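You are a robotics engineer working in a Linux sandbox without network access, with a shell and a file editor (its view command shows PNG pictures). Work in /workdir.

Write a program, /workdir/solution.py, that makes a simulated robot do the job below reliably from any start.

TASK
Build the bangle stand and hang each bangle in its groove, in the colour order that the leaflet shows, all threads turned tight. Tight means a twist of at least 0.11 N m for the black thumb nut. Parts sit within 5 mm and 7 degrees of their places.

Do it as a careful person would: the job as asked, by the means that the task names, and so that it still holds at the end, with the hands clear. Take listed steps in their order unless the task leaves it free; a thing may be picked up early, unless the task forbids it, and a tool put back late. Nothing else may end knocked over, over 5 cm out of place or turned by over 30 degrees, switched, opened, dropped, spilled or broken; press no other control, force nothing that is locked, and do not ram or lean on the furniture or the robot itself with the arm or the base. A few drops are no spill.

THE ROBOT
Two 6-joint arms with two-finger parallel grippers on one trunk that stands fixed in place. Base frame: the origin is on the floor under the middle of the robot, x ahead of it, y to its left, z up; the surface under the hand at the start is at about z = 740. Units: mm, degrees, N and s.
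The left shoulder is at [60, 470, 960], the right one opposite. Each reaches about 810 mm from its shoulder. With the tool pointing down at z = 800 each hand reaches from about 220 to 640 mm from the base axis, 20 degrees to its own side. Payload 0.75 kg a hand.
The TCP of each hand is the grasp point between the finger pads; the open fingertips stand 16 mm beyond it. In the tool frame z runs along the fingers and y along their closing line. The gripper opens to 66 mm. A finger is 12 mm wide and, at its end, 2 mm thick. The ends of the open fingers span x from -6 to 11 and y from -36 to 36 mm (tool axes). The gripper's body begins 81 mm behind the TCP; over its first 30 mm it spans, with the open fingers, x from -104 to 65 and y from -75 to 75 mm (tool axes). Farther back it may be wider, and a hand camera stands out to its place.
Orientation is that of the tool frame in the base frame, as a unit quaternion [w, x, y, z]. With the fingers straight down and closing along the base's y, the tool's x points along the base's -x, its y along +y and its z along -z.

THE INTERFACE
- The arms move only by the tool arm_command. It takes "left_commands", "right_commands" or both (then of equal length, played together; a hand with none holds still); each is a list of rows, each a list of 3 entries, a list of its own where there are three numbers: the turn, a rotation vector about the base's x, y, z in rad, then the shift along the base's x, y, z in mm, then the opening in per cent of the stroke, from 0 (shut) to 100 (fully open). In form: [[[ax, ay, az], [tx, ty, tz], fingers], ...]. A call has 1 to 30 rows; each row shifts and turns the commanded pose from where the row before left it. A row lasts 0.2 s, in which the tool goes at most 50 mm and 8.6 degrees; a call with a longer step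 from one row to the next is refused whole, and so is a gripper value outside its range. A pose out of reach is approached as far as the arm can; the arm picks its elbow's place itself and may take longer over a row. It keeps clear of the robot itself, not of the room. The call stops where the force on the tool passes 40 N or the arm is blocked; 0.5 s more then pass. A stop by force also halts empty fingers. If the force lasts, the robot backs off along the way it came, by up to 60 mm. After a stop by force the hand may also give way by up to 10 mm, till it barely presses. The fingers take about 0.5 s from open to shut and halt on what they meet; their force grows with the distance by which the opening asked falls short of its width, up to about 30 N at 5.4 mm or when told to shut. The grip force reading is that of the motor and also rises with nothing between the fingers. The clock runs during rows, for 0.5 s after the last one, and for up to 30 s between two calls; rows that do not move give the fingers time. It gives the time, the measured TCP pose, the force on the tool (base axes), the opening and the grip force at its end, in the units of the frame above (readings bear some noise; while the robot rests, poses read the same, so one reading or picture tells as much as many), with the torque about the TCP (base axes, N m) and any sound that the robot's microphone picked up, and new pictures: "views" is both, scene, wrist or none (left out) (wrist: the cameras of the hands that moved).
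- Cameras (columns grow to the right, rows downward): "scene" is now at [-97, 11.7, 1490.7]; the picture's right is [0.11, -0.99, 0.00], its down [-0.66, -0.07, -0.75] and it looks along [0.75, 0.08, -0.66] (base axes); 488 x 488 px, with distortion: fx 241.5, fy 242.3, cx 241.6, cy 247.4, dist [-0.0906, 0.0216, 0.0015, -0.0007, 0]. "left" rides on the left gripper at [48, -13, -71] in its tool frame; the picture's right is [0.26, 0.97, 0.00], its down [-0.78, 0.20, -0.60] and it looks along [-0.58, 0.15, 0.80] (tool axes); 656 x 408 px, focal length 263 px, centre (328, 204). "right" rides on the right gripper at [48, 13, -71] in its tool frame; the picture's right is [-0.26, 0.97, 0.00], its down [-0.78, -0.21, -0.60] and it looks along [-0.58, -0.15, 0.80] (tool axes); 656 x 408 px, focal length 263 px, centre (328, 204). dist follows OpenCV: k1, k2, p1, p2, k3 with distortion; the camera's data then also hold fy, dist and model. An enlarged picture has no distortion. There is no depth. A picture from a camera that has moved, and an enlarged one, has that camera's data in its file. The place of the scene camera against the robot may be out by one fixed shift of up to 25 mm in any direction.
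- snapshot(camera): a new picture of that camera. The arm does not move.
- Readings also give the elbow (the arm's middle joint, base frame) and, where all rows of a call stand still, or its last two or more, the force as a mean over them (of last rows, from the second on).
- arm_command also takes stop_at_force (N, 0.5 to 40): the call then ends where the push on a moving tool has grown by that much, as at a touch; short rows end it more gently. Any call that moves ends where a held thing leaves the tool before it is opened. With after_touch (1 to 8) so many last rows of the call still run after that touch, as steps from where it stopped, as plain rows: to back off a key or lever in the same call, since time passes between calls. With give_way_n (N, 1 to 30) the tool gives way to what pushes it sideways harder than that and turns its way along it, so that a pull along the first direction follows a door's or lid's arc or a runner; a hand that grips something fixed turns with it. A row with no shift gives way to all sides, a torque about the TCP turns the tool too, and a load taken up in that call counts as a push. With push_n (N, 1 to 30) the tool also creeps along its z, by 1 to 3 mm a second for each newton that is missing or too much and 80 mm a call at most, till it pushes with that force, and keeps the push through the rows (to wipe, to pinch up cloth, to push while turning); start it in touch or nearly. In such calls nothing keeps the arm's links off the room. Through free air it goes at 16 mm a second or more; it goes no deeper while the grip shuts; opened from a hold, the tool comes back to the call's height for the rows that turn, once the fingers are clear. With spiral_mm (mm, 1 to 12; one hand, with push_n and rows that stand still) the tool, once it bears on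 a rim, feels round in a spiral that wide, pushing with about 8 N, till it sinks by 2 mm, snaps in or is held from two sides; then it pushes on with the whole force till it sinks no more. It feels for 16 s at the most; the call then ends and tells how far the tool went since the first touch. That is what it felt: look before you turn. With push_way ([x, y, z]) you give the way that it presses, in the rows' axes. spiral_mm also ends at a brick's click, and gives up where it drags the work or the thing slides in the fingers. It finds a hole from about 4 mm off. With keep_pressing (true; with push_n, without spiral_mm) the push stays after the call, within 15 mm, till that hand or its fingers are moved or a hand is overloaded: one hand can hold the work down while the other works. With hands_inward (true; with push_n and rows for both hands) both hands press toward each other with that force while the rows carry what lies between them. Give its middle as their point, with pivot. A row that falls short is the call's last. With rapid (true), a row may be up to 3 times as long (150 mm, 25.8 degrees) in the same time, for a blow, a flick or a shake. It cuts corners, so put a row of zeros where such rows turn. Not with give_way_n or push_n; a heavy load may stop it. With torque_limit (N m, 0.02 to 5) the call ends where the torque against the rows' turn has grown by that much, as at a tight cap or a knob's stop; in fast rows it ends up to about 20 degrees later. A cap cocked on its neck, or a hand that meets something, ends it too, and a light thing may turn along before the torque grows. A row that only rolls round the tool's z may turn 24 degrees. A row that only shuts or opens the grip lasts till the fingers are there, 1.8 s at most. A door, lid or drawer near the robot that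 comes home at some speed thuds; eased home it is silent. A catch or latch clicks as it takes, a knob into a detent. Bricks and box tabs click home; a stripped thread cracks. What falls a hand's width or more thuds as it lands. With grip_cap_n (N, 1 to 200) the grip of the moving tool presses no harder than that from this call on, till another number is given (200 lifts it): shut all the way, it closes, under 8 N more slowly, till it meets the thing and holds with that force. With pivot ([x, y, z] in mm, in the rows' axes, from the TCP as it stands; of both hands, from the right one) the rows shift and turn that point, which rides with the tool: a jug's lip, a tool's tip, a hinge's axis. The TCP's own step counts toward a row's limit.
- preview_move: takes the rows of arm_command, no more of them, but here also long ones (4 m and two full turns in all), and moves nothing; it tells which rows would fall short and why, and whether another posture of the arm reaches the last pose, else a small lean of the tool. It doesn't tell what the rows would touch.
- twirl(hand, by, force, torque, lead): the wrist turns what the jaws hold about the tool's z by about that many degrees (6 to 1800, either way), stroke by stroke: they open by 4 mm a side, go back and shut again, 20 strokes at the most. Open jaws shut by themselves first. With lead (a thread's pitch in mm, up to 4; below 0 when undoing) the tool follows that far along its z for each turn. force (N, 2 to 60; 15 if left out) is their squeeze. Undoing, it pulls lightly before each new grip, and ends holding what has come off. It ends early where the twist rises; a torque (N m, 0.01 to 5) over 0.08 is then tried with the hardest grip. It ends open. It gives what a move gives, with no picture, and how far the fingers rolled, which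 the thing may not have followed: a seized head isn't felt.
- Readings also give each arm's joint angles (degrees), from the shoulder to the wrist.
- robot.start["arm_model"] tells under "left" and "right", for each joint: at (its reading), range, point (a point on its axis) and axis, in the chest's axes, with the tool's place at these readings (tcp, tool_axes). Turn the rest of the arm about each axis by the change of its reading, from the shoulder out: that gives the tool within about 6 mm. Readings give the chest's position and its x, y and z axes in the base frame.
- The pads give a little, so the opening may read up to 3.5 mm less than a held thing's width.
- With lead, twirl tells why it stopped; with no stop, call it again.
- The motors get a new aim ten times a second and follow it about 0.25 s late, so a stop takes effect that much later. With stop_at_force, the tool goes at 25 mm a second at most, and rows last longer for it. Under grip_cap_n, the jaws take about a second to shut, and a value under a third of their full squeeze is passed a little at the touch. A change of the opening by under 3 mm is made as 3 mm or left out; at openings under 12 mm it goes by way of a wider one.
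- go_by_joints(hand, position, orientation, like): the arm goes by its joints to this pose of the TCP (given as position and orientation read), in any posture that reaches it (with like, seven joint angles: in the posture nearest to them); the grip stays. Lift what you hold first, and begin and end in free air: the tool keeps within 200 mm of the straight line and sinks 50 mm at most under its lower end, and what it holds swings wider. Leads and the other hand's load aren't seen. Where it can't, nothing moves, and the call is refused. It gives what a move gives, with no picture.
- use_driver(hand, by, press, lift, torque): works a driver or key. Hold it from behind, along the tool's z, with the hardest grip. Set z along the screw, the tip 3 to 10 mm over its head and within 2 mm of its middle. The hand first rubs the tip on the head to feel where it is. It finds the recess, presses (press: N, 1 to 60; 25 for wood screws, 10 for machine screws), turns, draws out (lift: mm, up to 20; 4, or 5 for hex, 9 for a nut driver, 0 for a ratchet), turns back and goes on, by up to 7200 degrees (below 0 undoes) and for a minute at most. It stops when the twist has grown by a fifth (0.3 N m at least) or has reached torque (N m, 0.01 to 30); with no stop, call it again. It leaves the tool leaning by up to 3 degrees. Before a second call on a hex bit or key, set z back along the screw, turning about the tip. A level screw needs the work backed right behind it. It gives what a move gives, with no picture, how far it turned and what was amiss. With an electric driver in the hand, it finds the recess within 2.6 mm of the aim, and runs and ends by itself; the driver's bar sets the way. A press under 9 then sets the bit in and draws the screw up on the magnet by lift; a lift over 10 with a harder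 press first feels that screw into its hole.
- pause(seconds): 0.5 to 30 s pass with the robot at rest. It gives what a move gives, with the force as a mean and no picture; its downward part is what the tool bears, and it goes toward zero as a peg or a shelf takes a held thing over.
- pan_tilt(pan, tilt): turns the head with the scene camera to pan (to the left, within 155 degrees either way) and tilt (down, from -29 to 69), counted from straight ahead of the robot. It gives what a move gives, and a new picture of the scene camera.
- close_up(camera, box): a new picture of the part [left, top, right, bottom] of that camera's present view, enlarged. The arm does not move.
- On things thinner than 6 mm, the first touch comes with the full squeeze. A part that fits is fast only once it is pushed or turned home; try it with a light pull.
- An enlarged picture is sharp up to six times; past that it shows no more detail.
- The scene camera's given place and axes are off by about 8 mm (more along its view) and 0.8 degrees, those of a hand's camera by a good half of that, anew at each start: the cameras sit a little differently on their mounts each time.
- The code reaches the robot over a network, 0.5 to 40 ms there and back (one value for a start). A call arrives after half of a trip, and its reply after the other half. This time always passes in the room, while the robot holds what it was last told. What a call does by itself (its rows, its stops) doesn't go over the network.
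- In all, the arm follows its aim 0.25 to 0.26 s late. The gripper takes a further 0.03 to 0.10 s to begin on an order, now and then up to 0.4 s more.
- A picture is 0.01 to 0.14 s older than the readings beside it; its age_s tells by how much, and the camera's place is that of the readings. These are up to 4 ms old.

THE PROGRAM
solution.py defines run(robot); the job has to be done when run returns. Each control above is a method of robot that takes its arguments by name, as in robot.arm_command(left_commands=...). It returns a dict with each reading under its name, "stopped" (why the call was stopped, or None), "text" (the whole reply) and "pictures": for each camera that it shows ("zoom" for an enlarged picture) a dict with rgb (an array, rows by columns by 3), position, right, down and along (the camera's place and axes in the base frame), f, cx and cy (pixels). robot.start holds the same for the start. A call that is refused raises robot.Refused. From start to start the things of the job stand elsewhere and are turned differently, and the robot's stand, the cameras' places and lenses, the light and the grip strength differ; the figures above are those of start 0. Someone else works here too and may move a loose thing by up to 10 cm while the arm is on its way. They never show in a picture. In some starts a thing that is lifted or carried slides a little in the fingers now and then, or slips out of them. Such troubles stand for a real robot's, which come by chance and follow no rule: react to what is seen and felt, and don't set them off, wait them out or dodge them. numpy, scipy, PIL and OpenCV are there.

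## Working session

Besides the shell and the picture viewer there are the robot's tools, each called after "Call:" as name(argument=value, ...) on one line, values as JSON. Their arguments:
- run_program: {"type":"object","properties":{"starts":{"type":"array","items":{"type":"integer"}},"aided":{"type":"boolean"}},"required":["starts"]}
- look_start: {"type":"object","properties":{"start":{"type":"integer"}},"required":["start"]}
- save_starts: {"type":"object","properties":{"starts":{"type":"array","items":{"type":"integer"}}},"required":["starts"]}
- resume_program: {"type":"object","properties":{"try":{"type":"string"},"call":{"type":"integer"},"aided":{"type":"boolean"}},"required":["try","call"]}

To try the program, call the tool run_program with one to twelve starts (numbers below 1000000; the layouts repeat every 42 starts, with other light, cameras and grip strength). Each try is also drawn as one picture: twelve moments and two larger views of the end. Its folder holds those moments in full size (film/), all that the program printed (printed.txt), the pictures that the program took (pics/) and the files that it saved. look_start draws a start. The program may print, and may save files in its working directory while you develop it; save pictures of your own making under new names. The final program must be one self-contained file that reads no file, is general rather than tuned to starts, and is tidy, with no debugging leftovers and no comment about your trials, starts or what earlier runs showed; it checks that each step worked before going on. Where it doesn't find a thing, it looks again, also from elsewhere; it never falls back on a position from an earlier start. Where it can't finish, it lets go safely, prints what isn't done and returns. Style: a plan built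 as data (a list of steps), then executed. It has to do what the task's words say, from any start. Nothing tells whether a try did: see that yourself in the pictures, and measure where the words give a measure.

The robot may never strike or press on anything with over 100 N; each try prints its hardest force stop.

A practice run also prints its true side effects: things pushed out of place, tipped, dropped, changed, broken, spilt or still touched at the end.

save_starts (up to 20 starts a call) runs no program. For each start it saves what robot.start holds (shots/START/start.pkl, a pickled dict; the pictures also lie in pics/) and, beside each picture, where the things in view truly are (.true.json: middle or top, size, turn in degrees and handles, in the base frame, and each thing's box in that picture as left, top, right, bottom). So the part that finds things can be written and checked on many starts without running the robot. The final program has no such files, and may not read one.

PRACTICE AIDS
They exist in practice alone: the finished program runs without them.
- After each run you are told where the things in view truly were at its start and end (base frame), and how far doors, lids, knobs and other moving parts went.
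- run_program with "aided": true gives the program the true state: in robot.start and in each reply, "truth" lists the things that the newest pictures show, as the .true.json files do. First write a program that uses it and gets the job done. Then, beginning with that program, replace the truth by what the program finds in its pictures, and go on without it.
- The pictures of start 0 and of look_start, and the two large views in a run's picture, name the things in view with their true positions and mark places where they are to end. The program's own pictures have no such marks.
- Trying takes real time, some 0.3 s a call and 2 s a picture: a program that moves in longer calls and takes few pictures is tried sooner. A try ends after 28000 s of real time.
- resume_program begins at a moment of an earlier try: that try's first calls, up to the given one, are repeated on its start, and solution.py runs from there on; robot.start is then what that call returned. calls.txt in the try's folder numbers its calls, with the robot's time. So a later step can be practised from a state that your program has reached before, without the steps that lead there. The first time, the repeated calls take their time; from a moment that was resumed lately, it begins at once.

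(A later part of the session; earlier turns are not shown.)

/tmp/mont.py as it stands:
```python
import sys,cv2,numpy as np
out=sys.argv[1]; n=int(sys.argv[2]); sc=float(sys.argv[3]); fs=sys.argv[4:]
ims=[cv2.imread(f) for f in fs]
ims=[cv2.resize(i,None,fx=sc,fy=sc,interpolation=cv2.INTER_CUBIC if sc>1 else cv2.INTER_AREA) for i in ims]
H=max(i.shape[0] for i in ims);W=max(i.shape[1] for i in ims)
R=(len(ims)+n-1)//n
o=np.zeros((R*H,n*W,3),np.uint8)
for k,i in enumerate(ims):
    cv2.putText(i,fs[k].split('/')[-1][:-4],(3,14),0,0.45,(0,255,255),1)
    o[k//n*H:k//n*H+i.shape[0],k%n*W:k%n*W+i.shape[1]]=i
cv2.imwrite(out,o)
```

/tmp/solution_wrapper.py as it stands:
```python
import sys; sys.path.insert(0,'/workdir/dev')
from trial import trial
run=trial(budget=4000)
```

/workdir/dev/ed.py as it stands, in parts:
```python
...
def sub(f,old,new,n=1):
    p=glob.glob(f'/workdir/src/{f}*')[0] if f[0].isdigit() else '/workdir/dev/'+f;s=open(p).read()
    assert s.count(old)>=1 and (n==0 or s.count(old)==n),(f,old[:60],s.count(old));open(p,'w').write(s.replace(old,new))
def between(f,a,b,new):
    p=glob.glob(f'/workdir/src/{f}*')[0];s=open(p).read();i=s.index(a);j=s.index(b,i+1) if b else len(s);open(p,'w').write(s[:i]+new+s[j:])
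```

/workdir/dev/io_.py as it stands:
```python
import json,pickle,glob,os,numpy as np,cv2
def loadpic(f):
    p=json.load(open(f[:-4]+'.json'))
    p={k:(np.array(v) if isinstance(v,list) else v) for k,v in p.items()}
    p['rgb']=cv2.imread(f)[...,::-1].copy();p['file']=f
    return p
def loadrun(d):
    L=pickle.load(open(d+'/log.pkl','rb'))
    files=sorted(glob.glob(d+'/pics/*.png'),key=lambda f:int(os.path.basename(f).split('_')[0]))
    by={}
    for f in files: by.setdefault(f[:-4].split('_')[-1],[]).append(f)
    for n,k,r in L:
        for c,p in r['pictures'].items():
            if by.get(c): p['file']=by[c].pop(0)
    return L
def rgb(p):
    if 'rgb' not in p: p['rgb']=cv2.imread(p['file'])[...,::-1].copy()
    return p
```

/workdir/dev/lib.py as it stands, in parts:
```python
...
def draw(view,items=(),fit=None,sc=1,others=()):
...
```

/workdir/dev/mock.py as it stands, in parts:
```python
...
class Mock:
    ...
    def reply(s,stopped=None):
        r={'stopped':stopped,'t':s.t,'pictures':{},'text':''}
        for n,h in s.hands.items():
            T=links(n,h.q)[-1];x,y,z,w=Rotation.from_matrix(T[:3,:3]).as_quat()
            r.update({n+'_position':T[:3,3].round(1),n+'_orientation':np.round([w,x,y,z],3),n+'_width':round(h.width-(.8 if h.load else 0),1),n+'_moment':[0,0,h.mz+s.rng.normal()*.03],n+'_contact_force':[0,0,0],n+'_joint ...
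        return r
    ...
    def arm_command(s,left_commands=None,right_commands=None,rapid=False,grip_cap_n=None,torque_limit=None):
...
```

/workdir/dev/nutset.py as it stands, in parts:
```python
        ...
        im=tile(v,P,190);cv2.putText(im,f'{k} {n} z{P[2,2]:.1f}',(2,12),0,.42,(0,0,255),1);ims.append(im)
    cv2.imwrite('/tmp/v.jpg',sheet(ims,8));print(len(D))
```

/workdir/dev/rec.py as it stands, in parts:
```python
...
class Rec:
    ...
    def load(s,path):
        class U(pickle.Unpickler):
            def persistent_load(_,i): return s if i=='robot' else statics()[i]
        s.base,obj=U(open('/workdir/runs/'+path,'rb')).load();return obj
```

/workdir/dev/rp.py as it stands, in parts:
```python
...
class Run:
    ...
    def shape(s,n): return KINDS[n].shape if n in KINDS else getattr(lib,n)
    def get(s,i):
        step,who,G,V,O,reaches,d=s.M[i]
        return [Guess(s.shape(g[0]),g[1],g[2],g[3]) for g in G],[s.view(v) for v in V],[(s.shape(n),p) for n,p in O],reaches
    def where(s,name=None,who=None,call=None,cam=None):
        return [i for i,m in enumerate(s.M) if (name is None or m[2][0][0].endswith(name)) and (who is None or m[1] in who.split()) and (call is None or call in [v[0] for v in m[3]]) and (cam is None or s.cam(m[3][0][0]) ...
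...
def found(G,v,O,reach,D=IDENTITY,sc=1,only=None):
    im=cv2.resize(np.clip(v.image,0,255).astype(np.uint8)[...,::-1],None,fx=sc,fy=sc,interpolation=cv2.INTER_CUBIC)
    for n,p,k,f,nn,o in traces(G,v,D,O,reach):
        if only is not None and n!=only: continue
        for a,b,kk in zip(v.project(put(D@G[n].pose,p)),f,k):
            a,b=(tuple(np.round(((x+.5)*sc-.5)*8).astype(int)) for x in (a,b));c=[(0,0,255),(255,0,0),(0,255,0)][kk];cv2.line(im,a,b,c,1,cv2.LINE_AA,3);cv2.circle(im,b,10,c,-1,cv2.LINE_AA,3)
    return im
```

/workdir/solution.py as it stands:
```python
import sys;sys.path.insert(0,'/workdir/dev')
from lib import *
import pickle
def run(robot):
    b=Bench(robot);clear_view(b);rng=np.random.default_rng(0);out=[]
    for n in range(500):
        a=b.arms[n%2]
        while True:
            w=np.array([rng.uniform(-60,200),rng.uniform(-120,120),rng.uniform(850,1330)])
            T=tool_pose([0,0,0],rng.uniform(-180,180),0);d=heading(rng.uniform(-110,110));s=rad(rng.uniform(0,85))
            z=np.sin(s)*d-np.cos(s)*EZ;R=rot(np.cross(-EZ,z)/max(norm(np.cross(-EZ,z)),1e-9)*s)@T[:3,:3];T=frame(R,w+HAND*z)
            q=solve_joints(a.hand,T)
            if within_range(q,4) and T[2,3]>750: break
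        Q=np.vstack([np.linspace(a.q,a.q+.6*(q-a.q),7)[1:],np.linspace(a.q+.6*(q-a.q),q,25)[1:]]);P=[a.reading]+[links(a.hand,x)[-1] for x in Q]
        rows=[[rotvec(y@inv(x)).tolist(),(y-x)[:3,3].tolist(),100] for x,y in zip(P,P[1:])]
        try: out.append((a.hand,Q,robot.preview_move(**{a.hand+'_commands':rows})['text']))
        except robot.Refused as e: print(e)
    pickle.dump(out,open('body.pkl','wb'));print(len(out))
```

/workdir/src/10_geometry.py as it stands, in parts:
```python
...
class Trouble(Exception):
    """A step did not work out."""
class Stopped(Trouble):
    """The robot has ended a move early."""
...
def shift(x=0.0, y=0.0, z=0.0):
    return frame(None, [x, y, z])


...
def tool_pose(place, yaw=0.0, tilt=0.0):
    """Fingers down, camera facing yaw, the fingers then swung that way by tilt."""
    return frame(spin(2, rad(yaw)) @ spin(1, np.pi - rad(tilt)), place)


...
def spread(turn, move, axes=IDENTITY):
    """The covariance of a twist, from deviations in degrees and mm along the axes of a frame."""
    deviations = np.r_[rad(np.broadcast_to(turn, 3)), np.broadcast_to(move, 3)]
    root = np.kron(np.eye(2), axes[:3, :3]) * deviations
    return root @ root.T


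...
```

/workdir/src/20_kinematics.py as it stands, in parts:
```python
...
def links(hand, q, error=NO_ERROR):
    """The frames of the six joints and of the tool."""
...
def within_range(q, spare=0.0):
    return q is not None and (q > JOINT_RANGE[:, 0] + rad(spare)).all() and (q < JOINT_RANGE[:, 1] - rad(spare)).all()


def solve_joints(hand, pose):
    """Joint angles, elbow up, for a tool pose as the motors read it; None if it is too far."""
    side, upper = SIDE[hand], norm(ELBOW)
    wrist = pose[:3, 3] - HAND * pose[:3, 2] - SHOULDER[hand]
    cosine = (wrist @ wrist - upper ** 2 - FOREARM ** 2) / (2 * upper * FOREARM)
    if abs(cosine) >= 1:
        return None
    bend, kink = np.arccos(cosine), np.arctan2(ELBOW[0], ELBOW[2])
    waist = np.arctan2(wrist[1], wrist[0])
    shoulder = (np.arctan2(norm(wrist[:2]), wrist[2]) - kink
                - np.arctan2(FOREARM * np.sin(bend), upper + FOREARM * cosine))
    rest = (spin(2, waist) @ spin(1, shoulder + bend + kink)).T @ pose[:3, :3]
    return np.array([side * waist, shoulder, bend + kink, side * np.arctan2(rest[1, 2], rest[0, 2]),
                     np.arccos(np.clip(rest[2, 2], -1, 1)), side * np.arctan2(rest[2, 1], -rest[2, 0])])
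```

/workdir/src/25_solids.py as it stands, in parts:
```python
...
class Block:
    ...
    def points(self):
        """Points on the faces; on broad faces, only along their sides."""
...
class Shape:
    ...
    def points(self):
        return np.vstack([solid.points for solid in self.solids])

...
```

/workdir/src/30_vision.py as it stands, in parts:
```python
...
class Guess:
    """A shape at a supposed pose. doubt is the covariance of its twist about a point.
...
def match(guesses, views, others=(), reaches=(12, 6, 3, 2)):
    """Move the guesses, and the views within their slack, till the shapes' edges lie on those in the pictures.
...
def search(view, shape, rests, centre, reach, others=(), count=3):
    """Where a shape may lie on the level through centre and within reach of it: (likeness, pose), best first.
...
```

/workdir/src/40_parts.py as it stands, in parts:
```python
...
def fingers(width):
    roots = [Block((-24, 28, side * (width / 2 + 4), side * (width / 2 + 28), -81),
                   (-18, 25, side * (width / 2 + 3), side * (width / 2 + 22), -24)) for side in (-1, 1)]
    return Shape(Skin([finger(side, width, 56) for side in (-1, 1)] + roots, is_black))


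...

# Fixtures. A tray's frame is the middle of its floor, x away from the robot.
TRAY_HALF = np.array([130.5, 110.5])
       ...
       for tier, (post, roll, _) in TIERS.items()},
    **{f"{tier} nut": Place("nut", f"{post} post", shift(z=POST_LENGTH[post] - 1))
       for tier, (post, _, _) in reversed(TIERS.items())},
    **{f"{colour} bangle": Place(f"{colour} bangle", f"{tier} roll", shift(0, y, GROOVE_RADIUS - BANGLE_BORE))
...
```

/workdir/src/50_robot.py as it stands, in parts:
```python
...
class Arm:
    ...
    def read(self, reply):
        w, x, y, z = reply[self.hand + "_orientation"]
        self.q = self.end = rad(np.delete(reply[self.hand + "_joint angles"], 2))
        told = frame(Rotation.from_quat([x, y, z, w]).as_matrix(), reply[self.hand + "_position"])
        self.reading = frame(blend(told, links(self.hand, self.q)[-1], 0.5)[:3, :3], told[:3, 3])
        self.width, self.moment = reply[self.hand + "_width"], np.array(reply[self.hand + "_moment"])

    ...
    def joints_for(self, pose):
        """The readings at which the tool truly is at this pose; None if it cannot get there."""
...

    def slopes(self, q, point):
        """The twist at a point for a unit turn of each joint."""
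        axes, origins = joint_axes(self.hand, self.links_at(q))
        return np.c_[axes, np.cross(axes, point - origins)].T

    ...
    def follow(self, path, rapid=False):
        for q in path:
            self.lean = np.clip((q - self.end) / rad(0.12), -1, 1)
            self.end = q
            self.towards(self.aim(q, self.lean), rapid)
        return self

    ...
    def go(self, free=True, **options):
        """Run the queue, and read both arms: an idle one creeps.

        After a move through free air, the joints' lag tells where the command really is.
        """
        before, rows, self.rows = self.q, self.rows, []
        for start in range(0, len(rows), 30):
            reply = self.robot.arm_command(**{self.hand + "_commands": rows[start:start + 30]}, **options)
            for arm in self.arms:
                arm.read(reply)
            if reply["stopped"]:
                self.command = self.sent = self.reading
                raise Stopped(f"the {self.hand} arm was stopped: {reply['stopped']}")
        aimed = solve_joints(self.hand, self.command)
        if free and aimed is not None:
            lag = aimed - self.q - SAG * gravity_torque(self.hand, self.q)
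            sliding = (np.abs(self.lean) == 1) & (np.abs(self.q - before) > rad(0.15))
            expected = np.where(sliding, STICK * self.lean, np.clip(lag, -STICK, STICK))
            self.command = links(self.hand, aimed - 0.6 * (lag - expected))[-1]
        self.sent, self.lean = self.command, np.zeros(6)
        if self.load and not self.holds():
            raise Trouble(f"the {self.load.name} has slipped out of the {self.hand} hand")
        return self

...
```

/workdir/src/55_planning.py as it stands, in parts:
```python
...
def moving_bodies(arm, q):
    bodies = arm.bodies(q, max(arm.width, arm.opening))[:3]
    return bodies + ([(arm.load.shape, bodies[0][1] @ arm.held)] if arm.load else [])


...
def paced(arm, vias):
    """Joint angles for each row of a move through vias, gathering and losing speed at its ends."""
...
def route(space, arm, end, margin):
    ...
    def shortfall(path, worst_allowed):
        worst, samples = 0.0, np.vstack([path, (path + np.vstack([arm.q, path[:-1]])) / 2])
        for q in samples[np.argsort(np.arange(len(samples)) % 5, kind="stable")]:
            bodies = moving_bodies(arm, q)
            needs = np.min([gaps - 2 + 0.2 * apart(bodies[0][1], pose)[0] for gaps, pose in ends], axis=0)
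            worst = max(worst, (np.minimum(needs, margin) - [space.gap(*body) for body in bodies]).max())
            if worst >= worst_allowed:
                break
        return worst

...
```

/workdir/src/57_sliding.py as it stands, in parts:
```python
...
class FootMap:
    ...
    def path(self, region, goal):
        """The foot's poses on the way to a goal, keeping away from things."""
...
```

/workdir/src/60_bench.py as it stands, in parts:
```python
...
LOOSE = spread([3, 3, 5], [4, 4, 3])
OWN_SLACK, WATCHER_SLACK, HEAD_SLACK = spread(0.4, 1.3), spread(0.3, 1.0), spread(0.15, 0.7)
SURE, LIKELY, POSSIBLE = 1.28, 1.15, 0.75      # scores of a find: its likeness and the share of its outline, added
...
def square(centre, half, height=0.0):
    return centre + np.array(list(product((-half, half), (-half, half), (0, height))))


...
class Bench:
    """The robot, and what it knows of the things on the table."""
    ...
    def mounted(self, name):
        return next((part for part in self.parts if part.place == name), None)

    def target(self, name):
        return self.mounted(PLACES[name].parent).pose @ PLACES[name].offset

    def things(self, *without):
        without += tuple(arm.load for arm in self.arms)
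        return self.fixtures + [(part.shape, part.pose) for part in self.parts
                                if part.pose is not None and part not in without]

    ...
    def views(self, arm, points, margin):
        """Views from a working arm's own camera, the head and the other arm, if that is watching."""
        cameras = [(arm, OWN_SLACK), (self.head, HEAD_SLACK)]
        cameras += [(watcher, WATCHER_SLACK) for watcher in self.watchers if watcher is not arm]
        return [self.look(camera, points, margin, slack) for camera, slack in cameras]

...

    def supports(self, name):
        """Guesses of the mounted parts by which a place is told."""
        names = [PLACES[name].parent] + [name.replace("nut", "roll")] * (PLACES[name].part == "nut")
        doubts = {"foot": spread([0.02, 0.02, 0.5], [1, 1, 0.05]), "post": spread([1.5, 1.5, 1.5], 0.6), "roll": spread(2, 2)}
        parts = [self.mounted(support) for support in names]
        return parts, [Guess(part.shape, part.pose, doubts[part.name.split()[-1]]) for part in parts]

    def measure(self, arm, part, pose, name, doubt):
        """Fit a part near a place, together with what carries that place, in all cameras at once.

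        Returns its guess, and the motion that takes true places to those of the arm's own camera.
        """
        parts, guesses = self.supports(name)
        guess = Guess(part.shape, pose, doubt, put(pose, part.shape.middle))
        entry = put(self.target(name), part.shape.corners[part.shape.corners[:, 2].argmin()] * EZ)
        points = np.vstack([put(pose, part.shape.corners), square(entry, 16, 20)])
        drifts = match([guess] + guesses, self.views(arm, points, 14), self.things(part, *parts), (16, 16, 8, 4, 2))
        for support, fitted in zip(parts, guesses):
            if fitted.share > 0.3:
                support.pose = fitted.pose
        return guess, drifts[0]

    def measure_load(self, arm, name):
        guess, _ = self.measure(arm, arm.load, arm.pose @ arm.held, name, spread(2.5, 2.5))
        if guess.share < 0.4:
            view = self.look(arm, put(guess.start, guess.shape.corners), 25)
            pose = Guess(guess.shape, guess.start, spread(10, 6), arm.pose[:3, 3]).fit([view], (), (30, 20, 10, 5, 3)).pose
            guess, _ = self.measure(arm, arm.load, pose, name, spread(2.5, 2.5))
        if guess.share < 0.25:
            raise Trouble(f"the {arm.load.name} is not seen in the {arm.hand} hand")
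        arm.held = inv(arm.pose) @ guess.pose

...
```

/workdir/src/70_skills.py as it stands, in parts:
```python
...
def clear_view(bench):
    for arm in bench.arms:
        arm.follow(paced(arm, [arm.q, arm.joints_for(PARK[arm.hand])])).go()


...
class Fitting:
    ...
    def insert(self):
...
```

Call:
run_program(starts=[0])

```text
start 0: the program ran to its end; ended at 23 s after 502 calls; force stops 0; side effects: none; picture: runs/039_start0/film.png
truly, at the start (base frame, mm): bangle stand foot middle [459.0, 92.0, 752.0], turned -87.0 degrees; price sign middle [526.0, -270.0, 772.0], turned -80.0 degrees; short post middle [528.0, 290.0, 801.0], turned -102.0 degrees; long velvet roll middle [320.0, 355.0, 764.0], turned 91.0 degrees; red bangle middle [426.0, -224.0, 777.0], turned -80.0 degrees; orange bangle middle [321.0, -156.0, 777.0], turned -80.0 degrees; yellow bangle middle [349.0, -322.0, 777.0], turned -80.0 degrees; green bangle middle [433.0, -265.0, 777.0], turned -80.0 degrees; middling post middle [557.0, 423.0, 826.0], turned -102.0 degrees; long velvet roll middle [410.0, 384.0, 764.0], turned -102.0 degrees; teal bangle middle [335.0, -239.0, 777.0], turned -80.0 degrees; blue bangle middle [412.0, -141.0, 777.0], turned -80.0 degrees; purple bangle middle [440.0, -307.0, 777.0], turned -80.0 degrees; pink bangle middle [328.0, -198.0, 777.0], turned -80.0 degrees; tall post middle [543.0, 356.0, 851.0], turned -102.0 degrees; short velvet roll middle [482.0, 319.0, 764.0], turned -108.0 degrees
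truly, at the end (base frame, mm): bangle stand foot middle [459.0, 92.0, 752.0], turned -87.0 degrees; price sign middle [526.0, -270.0, 772.0], turned -80.0 degrees; short post middle [528.0, 290.0, 801.0], turned -102.0 degrees; long velvet roll middle [320.0, 355.0, 764.0], turned 91.0 degrees; red bangle middle [426.0, -224.0, 777.0], turned -80.0 degrees; orange bangle middle [321.0, -156.0, 777.0], turned -80.0 degrees; yellow bangle middle [349.0, -322.0, 777.0], turned -80.0 degrees; green bangle middle [433.0, -265.0, 777.0], turned -80.0 degrees; middling post middle [557.0, 423.0, 826.0], turned -102.0 degrees; long velvet roll middle [410.0, 384.0, 764.0], turned -102.0 degrees; teal bangle middle [335.0, -239.0, 777.0], turned -80.0 degrees; blue bangle middle [412.0, -141.0, 777.0], turned -80.0 degrees; purple bangle middle [440.0, -307.0, 777.0], turned -80.0 degrees; pink bangle middle [328.0, -198.0, 777.0], turned -80.0 degrees; tall post middle [543.0, 356.0, 851.0], turned -102.0 degrees; short velvet roll middle [482.0, 319.0, 764.0], turned -108.0 degrees
500
```

```bash
cd /workdir; cp /tmp/solution_wrapper.py solution.py; cat > dev/t_a.py <<'EOF'
from rp import *
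import re,collections
D=pickle.load(open('/workdir/runs/039_start0/body.pkl','rb'))
print(collections.Counter(re.sub(r'[\d.,]+','',t)[:110].replace('left','').replace('right','').replace('  ','') for h,Q,t in D).most_common(6))
for h,Q,t in D[:5]: print(t[:300])
EOF
/tmp/py t_a.py
```

```text
[('every row is in reach', 389), (" hand would fall short: row(row : the arm would meet the robot's body; short bymm anddegrees; no", 9), (" hand would fall short: row(row : the arm would meet the robot's body; short bymm anddegrees; no cle", 8), (" hand would fall short: row (row : the arm would meet the robot's body; short bymm anddegrees", 7), (" hand would fall short: row (row : the arm would meet the robot's body; short bymm anddegrees; no cl", 6), (" hand would fall short: row (row : the arm would meet the robot's body; short bymm anddegrees;", 6)]
every row is in reach
every row is in reach
every row is in reach
every row is in reach
every row is in reach
```

```bash
cd /workdir; cat > dev/t_a.py <<'EOF'
from rp import *
import re,collections
import matplotlib
D=pickle.load(open('/workdir/runs/039_start0/body.pkl','rb'))
EOF
cat > dev/t_a.py <<'EOF'
from rp import *
import re,collections
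D=pickle.load(open('/workdir/runs/039_start0/body.pkl','rb'))
im=np.full((700,1400,3),255,np.uint8)
def dot(w,c,r=3):
    cv2.circle(im,(int(350+w[1]*1.2),int(400-w[0]*1.2)),r,c,-1);cv2.circle(im,(int(900+w[0]*1.2),int(650-(w[2]-800)*1.1)),r,c,-1)
H=[]
for h,Q,t in D:
    m=re.search(r"row (\d+): the arm would meet the robot's body",t);sg=np.array([1,-SIDE[h]*-1,1])
    if m:
        f=links(h,Q[int(m.group(1))-1]);H.append((h,f));dot(f[4][:3,3]*sg,(0,0,255))
    elif t.startswith('every'): dot(links(h,Q[-1])[4][:3,3]*sg,(0,160,0),2)
dot(np.array([0,0,960]),(0,0,0),6)
for x in range(-200,300,100): cv2.putText(im,str(x),(int(900+x*1.2),690),0,.4,0);cv2.putText(im,str(x),(5,int(400-x*1.2)),0,.4,0);cv2.putText(im,str(x),(int(350+x*1.2),690),0,.4,0)
for z in range(800,1400,100): cv2.putText(im,str(z),(1350,int(650-(z-800)*1.1)),0,.4,0)
cv2.imwrite('/tmp/v.jpg',im);print(len(H));print([t[:250] for h,Q,t in D if not t.startswith('every') and 'body' not in t][:3])
EOF
/tmp/py t_a.py
```

```text
111
[]
```

View /tmp/v.jpg

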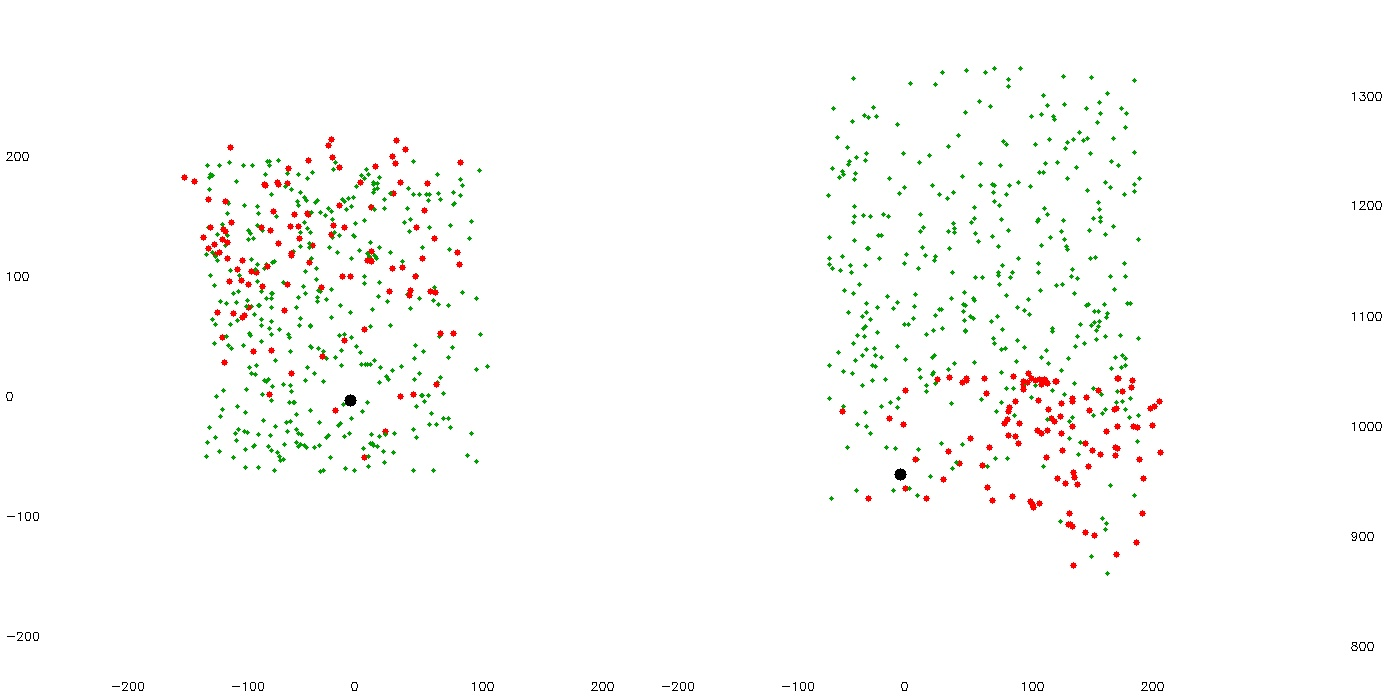

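```bash
cd /workdir; cat > dev/t_a.py <<'EOF'
from rp import *
import re
from scipy.optimize import minimize
D=pickle.load(open('/workdir/runs/039_start0/body.pkl','rb'))
def pts(h,q):
    f=links(h,q);return np.vstack([put(f[-1],PALM[h].points[::3]),put(f[-1],fingers(66).points[::3]),put(f[2],ARM_LINK.points[::3])])
hit,ok=[],[]
for h,Q,t in D:
    m=re.search(r"row (\d+): the arm would meet the robot's body",t)
    if m: i=int(m.group(1))-1;hit.append(pts(h,Q[i]));ok.append(pts(h,Q[i-1]))
    elif t.startswith('every'): ok.append(pts(h,Q[-1]))
im=np.full((800,1500,3),255,np.uint8)
P=np.vstack(ok)
for k,(lo,hi) in enumerate(((0,40),(40,100),(100,200))):
    for p in P[(abs(P[:,1])>=lo)&(abs(P[:,1])<hi)]:
        if abs(p[0])<250 and 700<p[2]<1200: cv2.circle(im,(int(500*k+250+p[0]),int(1250-p[2])),1,(0,150,0),-1)
    for x in range(-200,250,50): cv2.putText(im,str(x),(500*k+240+x,580),0,.35,0)
for z in range(750,1200,50): cv2.putText(im,str(z),(0,1255-z),0,.35,0)
cv2.imwrite('/tmp/v.png',im[:600]);pickle.dump((hit,ok),open('/tmp/body.pkl','wb'))
EOF
/tmp/py t_a.py; ls runs/039_start0/film | tail -3; python /tmp/mont.py /tmp/v2.jpg 2 0.6 $(ls runs/039_start0/film/* | tail -2)
```

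```text
09_20s.png
10_23s.png
11_23s.png
```

View /tmp/v.png

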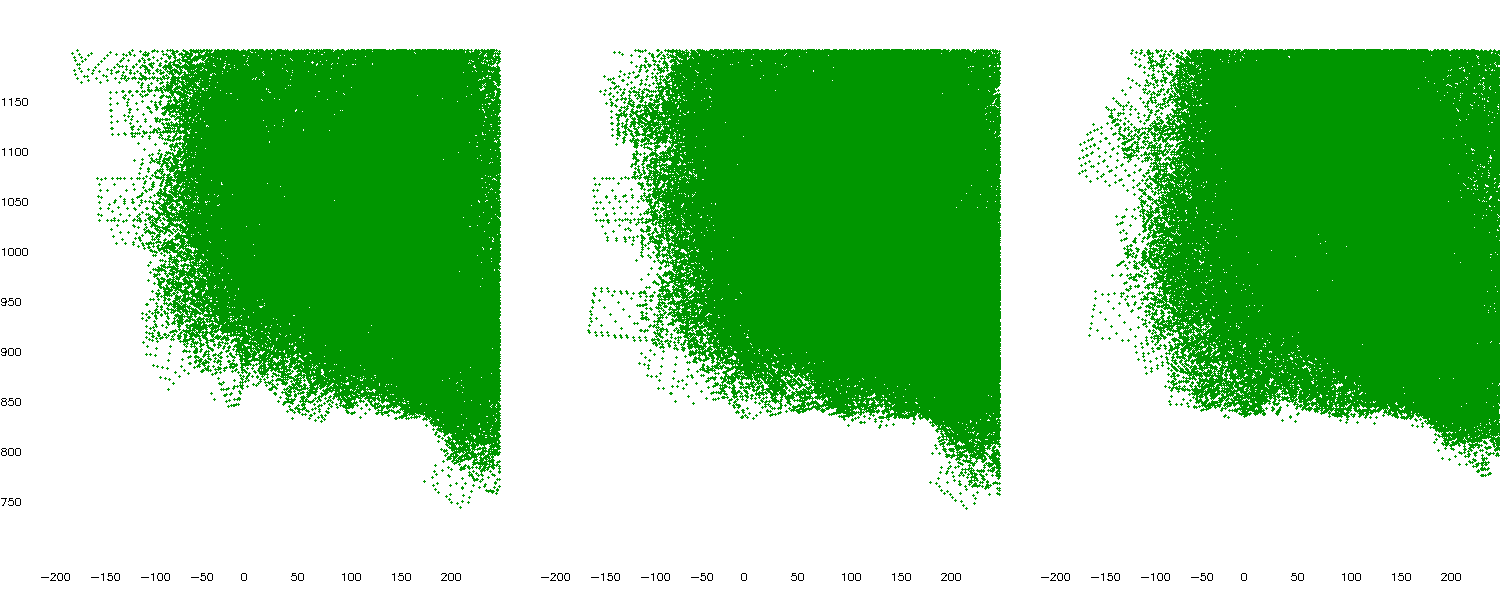

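View /tmp/v2.jpg

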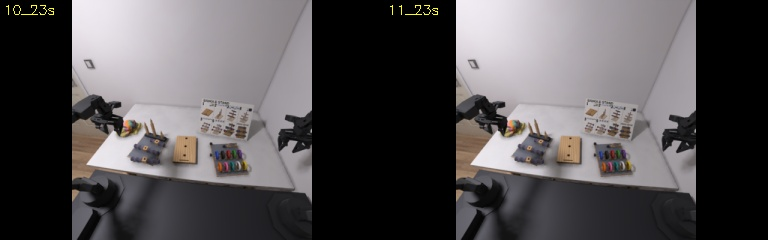

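```bash
cd /workdir; cat > dev/t_a.py <<'EOF'
from rp import *
hit,ok=pickle.load(open('/tmp/body.pkl','rb'))
def gaps(S,X,Z): return np.array([np.maximum(p[:,0]-X,p[:,2]-Z).min() for p in S])
for X,Z in ((180,835),(190,845),(200,850),(200,860),(210,860),(215,870)):
    g=gaps(hit,X,Z);print(X,Z,'hits: gap pct',np.percentile(g,[50,90,97,100]).round(),'ok inside',(gaps(ok,X,Z)<0).sum())
EOF
/tmp/py t_a.py
cat > dev/probe_body.py <<'EOF'
import sys;sys.path.insert(0,'/workdir/dev')
from lib import *
def run(robot):
    b=Bench(robot);clear_view(b);a=b.arms[1]
    a.follow(paced(a,[a.q,a.joints_for(tool_pose([120,-100,930],60,0))])).go()
    def go(*rows):
        r=robot.arm_command(right_commands=[[[0,0,0],list(t),100] for t in rows]);print(r['right_position'],r['stopped'],[(k,v) for k,v in r.items() if 'reach' in k or 'short' in k])
    go([0,0,0]);go([0,0,-40],[0,0,-40],[0,0,-40]);go([0,0,0]);go([0,0,40]);go([0,0,0]);go([0,0,-40],[0,0,-40],[0,0,40]);go([0,0,0])
EOF
cp dev/probe_body.py solution.py
```

```text
180 835 hits: gap pct [-6. -3. -1.  6.] ok inside 60
190 845 hits: gap pct [-16. -13. -11.  -4.] ok inside 135
200 850 hits: gap pct [-23. -18. -17. -14.] ok inside 148
200 860 hits: gap pct [-30. -26. -24. -14.] ok inside 166
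210 860 hits: gap pct [-33. -28. -27. -24.] ok inside 167
215 870 hits: gap pct [-41. -38. -36. -29.] ok inside 181
```

Call:
run_program(starts=[0])

```text
start 0: the program ran to its end; ended at 13 s after 10 calls; force stops 0; side effects: none; picture: runs/040_start0/film.png
truly, at the start (base frame, mm): bangle stand foot middle [459.0, 92.0, 752.0], turned -87.0 degrees; price sign middle [526.0, -270.0, 772.0], turned -80.0 degrees; short post middle [528.0, 290.0, 801.0], turned -102.0 degrees; long velvet roll middle [320.0, 355.0, 764.0], turned 91.0 degrees; red bangle middle [426.0, -224.0, 777.0], turned -80.0 degrees; orange bangle middle [321.0, -156.0, 777.0], turned -80.0 degrees; yellow bangle middle [349.0, -322.0, 777.0], turned -80.0 degrees; green bangle middle [433.0, -265.0, 777.0], turned -80.0 degrees; middling post middle [557.0, 423.0, 826.0], turned -102.0 degrees; long velvet roll middle [410.0, 384.0, 764.0], turned -102.0 degrees; teal bangle middle [335.0, -239.0, 777.0], turned -80.0 degrees; blue bangle middle [412.0, -141.0, 777.0], turned -80.0 degrees; purple bangle middle [440.0, -307.0, 777.0], turned -80.0 degrees; pink bangle middle [328.0, -198.0, 777.0], turned -80.0 degrees; tall post middle [543.0, 356.0, 851.0], turned -102.0 degrees; short velvet roll middle [482.0, 319.0, 764.0], turned -108.0 degrees
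truly, at the end (base frame, mm): bangle stand foot middle [459.0, 92.0, 752.0], turned -87.0 degrees; price sign middle [526.0, -270.0, 772.0], turned -80.0 degrees; short post middle [528.0, 290.0, 801.0], turned -102.0 degrees; long velvet roll middle [320.0, 355.0, 764.0], turned 91.0 degrees; red bangle middle [426.0, -224.0, 777.0], turned -80.0 degrees; orange bangle middle [321.0, -156.0, 777.0], turned -80.0 degrees; yellow bangle middle [349.0, -322.0, 777.0], turned -80.0 degrees; green bangle middle [433.0, -265.0, 777.0], turned -80.0 degrees; middling post middle [557.0, 423.0, 826.0], turned -102.0 degrees; long velvet roll middle [410.0, 384.0, 764.0], turned -102.0 degrees; teal bangle middle [335.0, -239.0, 777.0], turned -80.0 degrees; blue bangle middle [412.0, -141.0, 777.0], turned -80.0 degrees; purple bangle middle [440.0, -307.0, 777.0], turned -80.0 degrees; pink bangle middle [328.0, -198.0, 777.0], turned -80.0 degrees; tall post middle [543.0, 356.0, 851.0], turned -102.0 degrees; short velvet roll middle [482.0, 319.0, 764.0], turned -108.0 degrees
[121.3, -99.2, 927.4] None []
[122.7, -94.6, 852.2] None [('right hand out of reach, approached as far as the arm can', "row 3 (row 3: the arm would meet the robot's body; short by 39.0 mm and 0.0 degrees)")]
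[122.5, -94.6, 851.6] None []
[121.3, -100.0, 877.5] None []
[121.3, -100.3, 878.1] None []
[122.3, -95.1, 853.4] None [('right hand out of reach, approached as far as the arm can', "row 1 (row 1: the arm would meet the robot's body; short by 4.0 mm and 0.0 degrees)")]
[121.9, -95.5, 851.4] None []
```

```bash
cd /workdir; cp /tmp/solution_wrapper.py solution.py; cp -r src /workdir/dev/src_037; cat dev/ed.py; grep -n "within_range" src/*.py dev/mock.py dev/trial.py | cut -c1-170; cd runs/037_start205; awk '/^== 6/{p=1} /^== 8/{p=0} p' log.txt | cut -c1-170 | head -24
```

```text
"dev: sub(file-prefix, old, new)"
import glob
def sub(f,old,new,n=1):
    p=glob.glob(f'/workdir/src/{f}*')[0] if f[0].isdigit() else '/workdir/dev/'+f;s=open(p).read()
    assert s.count(old)>=1 and (n==0 or s.count(old)==n),(f,old[:60],s.count(old));open(p,'w').write(s.replace(old,new))
def between(f,a,b,new):
    p=glob.glob(f'/workdir/src/{f}*')[0];s=open(p).read();i=s.index(a);j=s.index(b,i+1) if b else len(s);open(p,'w').write(s[:i]+new+s[j:])
src/20_kinematics.py:49:def within_range(q, spare=0.0):
src/50_robot.py:208:        if not within_range(path[-1]):
src/50_robot.py:211:        if not all(within_range(q) for q in path) or np.abs(np.diff([self.end] + path, axis=0)).max() > rad(25):
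src/55_planning.py:38:    return next((option for option in options if within_range(option)), q)
src/55_planning.py:58:        if within_range(q):
src/55_planning.py:112:    if not all(within_range(q, 4) and space.gap(*arm.bodies(q)[2]) > 15 for q in joints):
src/60_bench.py:82:        if not within_range(end):
src/60_bench.py:102:            if within_range(q, 6) and min(space.gap(*body) for body in moving_bodies(arm, q)) > 30:
src/70_skills.py:78:            if within_range(q, 8) and min(space.gap(*body) for body in moving_bodies(arm, q)) >= ROOMY:
src/70_skills.py:113:    arm.line(next((pose for pose in poses if within_range(arm.joints_for(pose))), arm.pose), 10).go()
src/70_skills.py:132:        if not all(within_range(q) for q in joints) or not near(lead, goal, 50, 25):
src/70_skills.py:454:    if not all(within_range(q) for q in joints):
dev/mock.py:214:                if not within_range(q,-2): s.note('joint limit %s'%deg(q).round())
== 6 put the sign in its place (call 108, sim 84, real 166, cpu 13)
   109 travel left [312.3, 320.4, 1036.3] tilt 44 q [6, -30, 134, 47, 66, -84] off [-0.7, 0.3, -1.1]
   111 sight left True 0.93 250 chg [1.0, 0.2] res [[0.7, 0.1]]
   112 travel right [580.2, -286.9, 845.0] tilt 4 q [21, 44, 67, -2, 68, 104] off [0.4, -0.7, 3.1]
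   113   identify sign [583.8, -283.9, 772.1] 1.25
   113 sight_part [-7.2, -21.5, -2.6] 1.6 0.62 42
Trying to put the sign in its place: the sign lies otherwise than it seemed
   114 travel right [576.8, -302.0, 842.5] tilt 1 q [20, 46, 65, -2, 73, -76] off [-0.2, 2.4, 1.5]
   115 sight_part [3.0, 2.1, 2.6] 1.0 0.64 59
   117 settle [-0.3, 0.3, 2.7] -> [-0.5, -0.7, 0.1] 0.4 n 1 
   121 settle [0.7, 0.0, 1.5] -> [-0.2, -0.2, 0.2] 0.4 n 3 
   122 grip 3.4
   124 grip 3.0
   126 travel right [337.3, -69.4, 834.0] tilt 0 q [56, 34, 86, 0, 62, -110] off [1.5, -1.7, -2.6]
   130 measure [(0.2, 32), (0.93, 183)] chg [5.1, 1.7] at [-3.5, 2.9, 27.2] [0.5, 0.7, -1.6] drift [0.8, 0.5, 0.4] par [0.5, 0.1]
   134 measure [(0.2, 32), (0.93, 181)] chg [5.6, 1.9] at [-2.7, 3.2, 27.1] [0.3, 0.8, -2.0] drift [0.7, 0.5, 0.3] par [0.1, 0.0]
Trying to put the sign in its place: the sign is not seen in the right hand
   136 travel right [338.0, -69.0, 834.0] tilt 0 q [56, 34, 85, 0, 63, -110] off [1.5, 0.3, -0.2]
   140 measure [(0.21, 36), (0.96, 195)] chg [4.8, 2.1] at [-1.7, 2.7, 28.7] [0.3, 1.7, -1.4] drift [0.8, 0.6, 0.3] par [0.1, 0.0]
   144 measure [(0.22, 36), (0.94, 190)] chg [4.8, 2.2] at [-2.3, 2.4, 28.5] [-0.1, 2.1, -1.2] drift [0.7, 0.5, 0.2] par [0.1, 0.0]
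Trying to put the sign in its place: the sign is not seen in the right hand
   145 foot [368.0, 31.1] 74.4 1.0 vs expected [0.9, 0.1]
   146 travel right [337.2, -69.3, 834.0] tilt 0 q [56, 34, 86, 0, 62, -110] off [-0.2, -0.3, -0.8]
   150 measure [(0.2, 32), (0.93, 181)] chg [4.9, 1.9] at [-1.8, 5.7, 28.4] [0.6, 1.0, -2.0] drift [0.7, 0.3, 0.3] par [0.6, 0.2]
```

```bash
cd /workdir; cat > /tmp/e1.py <<'EOF'
import sys;sys.path.insert(0,'/workdir/dev')
from ed import *
import glob,re
# deck keep-out
between('20','def within_range','def solve_joints','')
sub('40','# Fixtures. A tray','''HAND_POINTS = {hand: np.vstack([palm.points[::8], fingers(66).corners]) for hand, palm in PALM.items()}
DECK = np.array([187.0, 842.0])     # the x and z of the edge of the robot's own deck, as the motors read them

# Fixtures. A tray''')
sub('50','''    def slopes(self, q, point):''','''    def allows(self, q, spare=0.0):
        """Whether joint angles are within their range by some degrees, and keep the hand off the robot's deck."""
        if q is None or (q < JOINT_RANGE[:, 0] + rad(spare)).any() or (q > JOINT_RANGE[:, 1] - rad(spare)).any():
            return False
        return (put(links(self.hand, q)[-1], HAND_POINTS[self.hand])[:, ::2] - DECK).max(1).min() > 3 * spare

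    def slopes(self, q, point):''')
for f in('50','55','60','70'):
    p=glob.glob(f'/workdir/src/{f}*')[0];s=open(p).read();open(p,'w').write(s.replace('within_range(','self.allows(' if f=='50' else 'arm.allows('))
sub('mock.py',"if not within_range(q,-2): s.note","if (q<JOINT_RANGE[:,0]-rad(2)).any() or (q>JOINT_RANGE[:,1]+rad(2)).any(): s.note")
sub('55','''            bodies = moving_bodies(arm, q)
            needs =''','''            if not arm.allows(q, -2):
                return np.inf
            bodies = moving_bodies(arm, q)
            needs =''')
sub('50','''            if reply["stopped"]:
                self.command = self.sent = self.reading
                raise Stopped(f"the {self.hand} arm was stopped: {reply['stopped']}")
''','''            if reply["stopped"]:
                self.command = self.sent = self.reading
                raise Stopped(f"the {self.hand} arm was stopped: {reply['stopped']}")
            if "out of reach" in reply["text"]:
                self.command = self.sent = self.aim(self.q, 0)
                raise Trouble(f"the {self.hand} arm fell short of where it was sent")
''')
# nut's place from the roll
sub('40','''    **{f"{tier} nut": Place("nut", f"{post} post", shift(z=POST_LENGTH[post] - 1))
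       for tier, (post, _, _) in reversed(TIERS.items())},''','''    **{f"{tier} nut": Place("nut", f"{tier} roll", shift(z=TENON + STUD - HUB / 2 - 1)) for tier in reversed(TIERS)},''')
between('60','    def supports(self, name):','    def measure(self','')
between('60','    def measure(self','    def measure_load','''    def measure(self, arm, part, pose, name, doubt):
        """Fit a part near a place, together with what carries that place, in all cameras at once.

        Returns its guess, and the motion that takes true places to those of the arm's own camera.
        """
        support = self.mounted(PLACES[name].parent)
        guesses = [Guess(part.shape, pose, doubt, put(pose, part.shape.middle)),
                   Guess(support.shape, support.pose, PLAY[support.name.split()[-1]])]
        entry = put(self.target(name), part.shape.corners[part.shape.corners[:, 2].argmin()] * EZ)
        points = np.vstack([put(pose, part.shape.corners), square(entry, 16, 20)])
        drifts = match(guesses, self.views(arm, points, 14), self.things(part, support), (16, 16, 8, 4, 2))
        if guesses[1].share > 0.3:
            support.pose = guesses[1].pose
        return guesses[0], drifts[0]

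''')
sub('60','''OWN_SLACK, WATCHER''','''PLAY = {"foot": spread([0.02, 0.02, 0.5], [1, 1, 0.05]), "post": spread(1.5, 0.6), "roll": spread(2, 2)}
OWN_SLACK, WATCHER''')
EOF
python /tmp/e1.py; grep -n "text" dev/mock.py | head -3 | cut -c1-200; cd runs/037_start205; python /tmp/mont.py /tmp/v.jpg 2 0.9 o0113_take.jpg o0115_take.jpg;python /tmp/mont.py /tmp/v2.jpg 1 0.8 o0130_sign.jpg
```

```text
125:        r={'stopped':stopped,'t':s.t,'pictures':{},'text':''}
```

View /tmp/v.jpg

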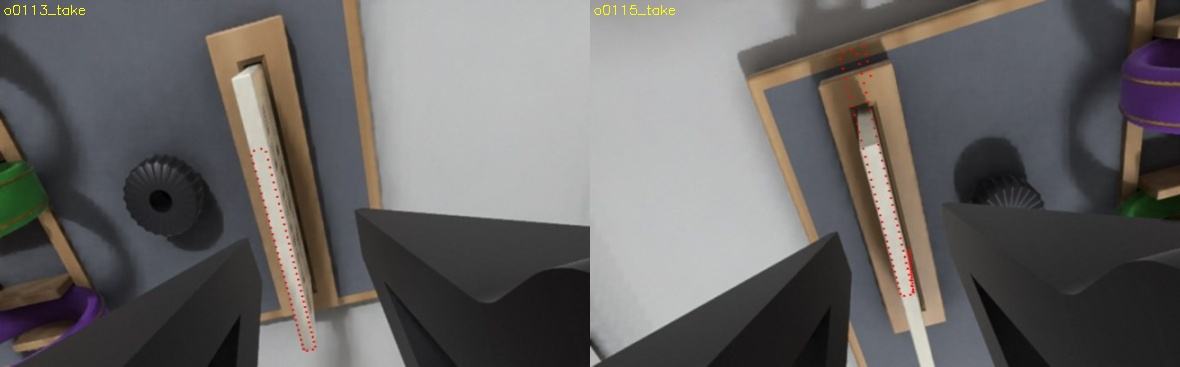

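View /tmp/v2.jpg

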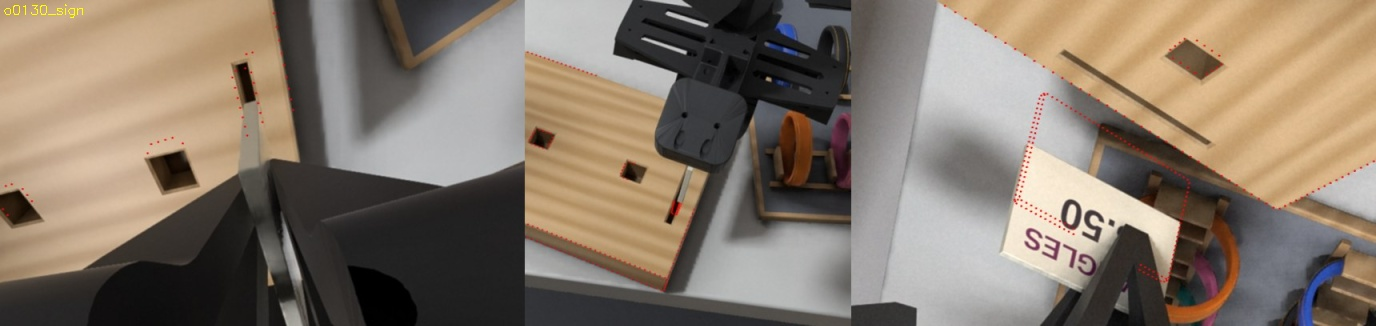

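```bash
cd /workdir; cat > dev/t_a.py <<'EOF'
from rp import *
R=Run('037_start205');ims=[]
I=R.where(name='sign',call=112)
for i in I: g=R.M[i][2][0];print(R.M[i][1],(g[4]-R.M[I[0]][2][0][1])[:3,3].round(1),round(g[5],2),g[6],end=' | ')
G,V,O,re=R.get(I[0]);match(G,V,O,re)
ims=[draw(V[0],[(G[0].shape,G[0].start)],others=O,sc=1.2),draw(V[0],[(G[0].shape,G[0].pose)],others=O,sc=1.2),found(G,V[0],O,3,sc=1.2)]
cv2.imwrite('/tmp/v.jpg',np.hstack([im[:,180:620] for im in ims]))
EOF
/tmp/py t_a.py
```

```text
Traceback (most recent call last):
  File "/workdir/dev/t_a.py", line 5, in <module>
    G,V,O,re=R.get(I[0]);match(G,V,O,re)
                   ~^^^
IndexError: list index out of range
```

View /tmp/v.jpg

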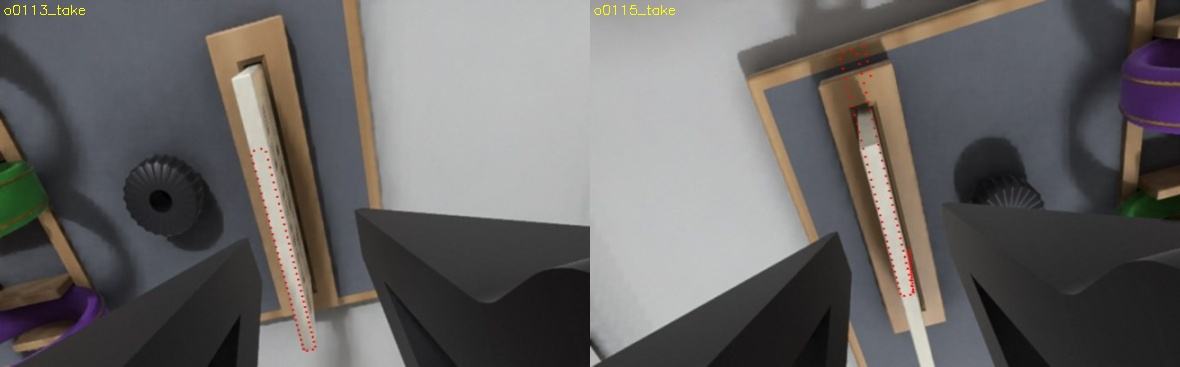

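```bash
cd /workdir; sed -i 's/call=112/call=113/' dev/t_a.py; /tmp/py t_a.py
```

```text
sight_part [-2.9 -0.2  0. ] 0.44 31 | sight_part [-2.9  2.6 -1.9] 0.41 29 | sight_part [-2.8 -2.7  2. ] 0.47 33 | sight_part [-3.8  0.5 -0.3] 0.44 31 | sight_part [-3.8  3.3 -2.2] 0.41 29 | sight_part [-3.7 -2.6  1.7] 0.47 33 | sight_part [ 4.8 -0.4  0.3] 0.01 1 | sight_part [ 3.9  2.3 -1.8] 0.04 3 | sight_part [ 3.8 -3.3  2.2] 0.03 2 | identify [-2.8 -2.7  2. ] 0.47 33 | identify [ -7.3 -21.7  -2.6] 0.62 42 | take [ -7.3 -21.7  -2.6] 0.62 42 | 
```

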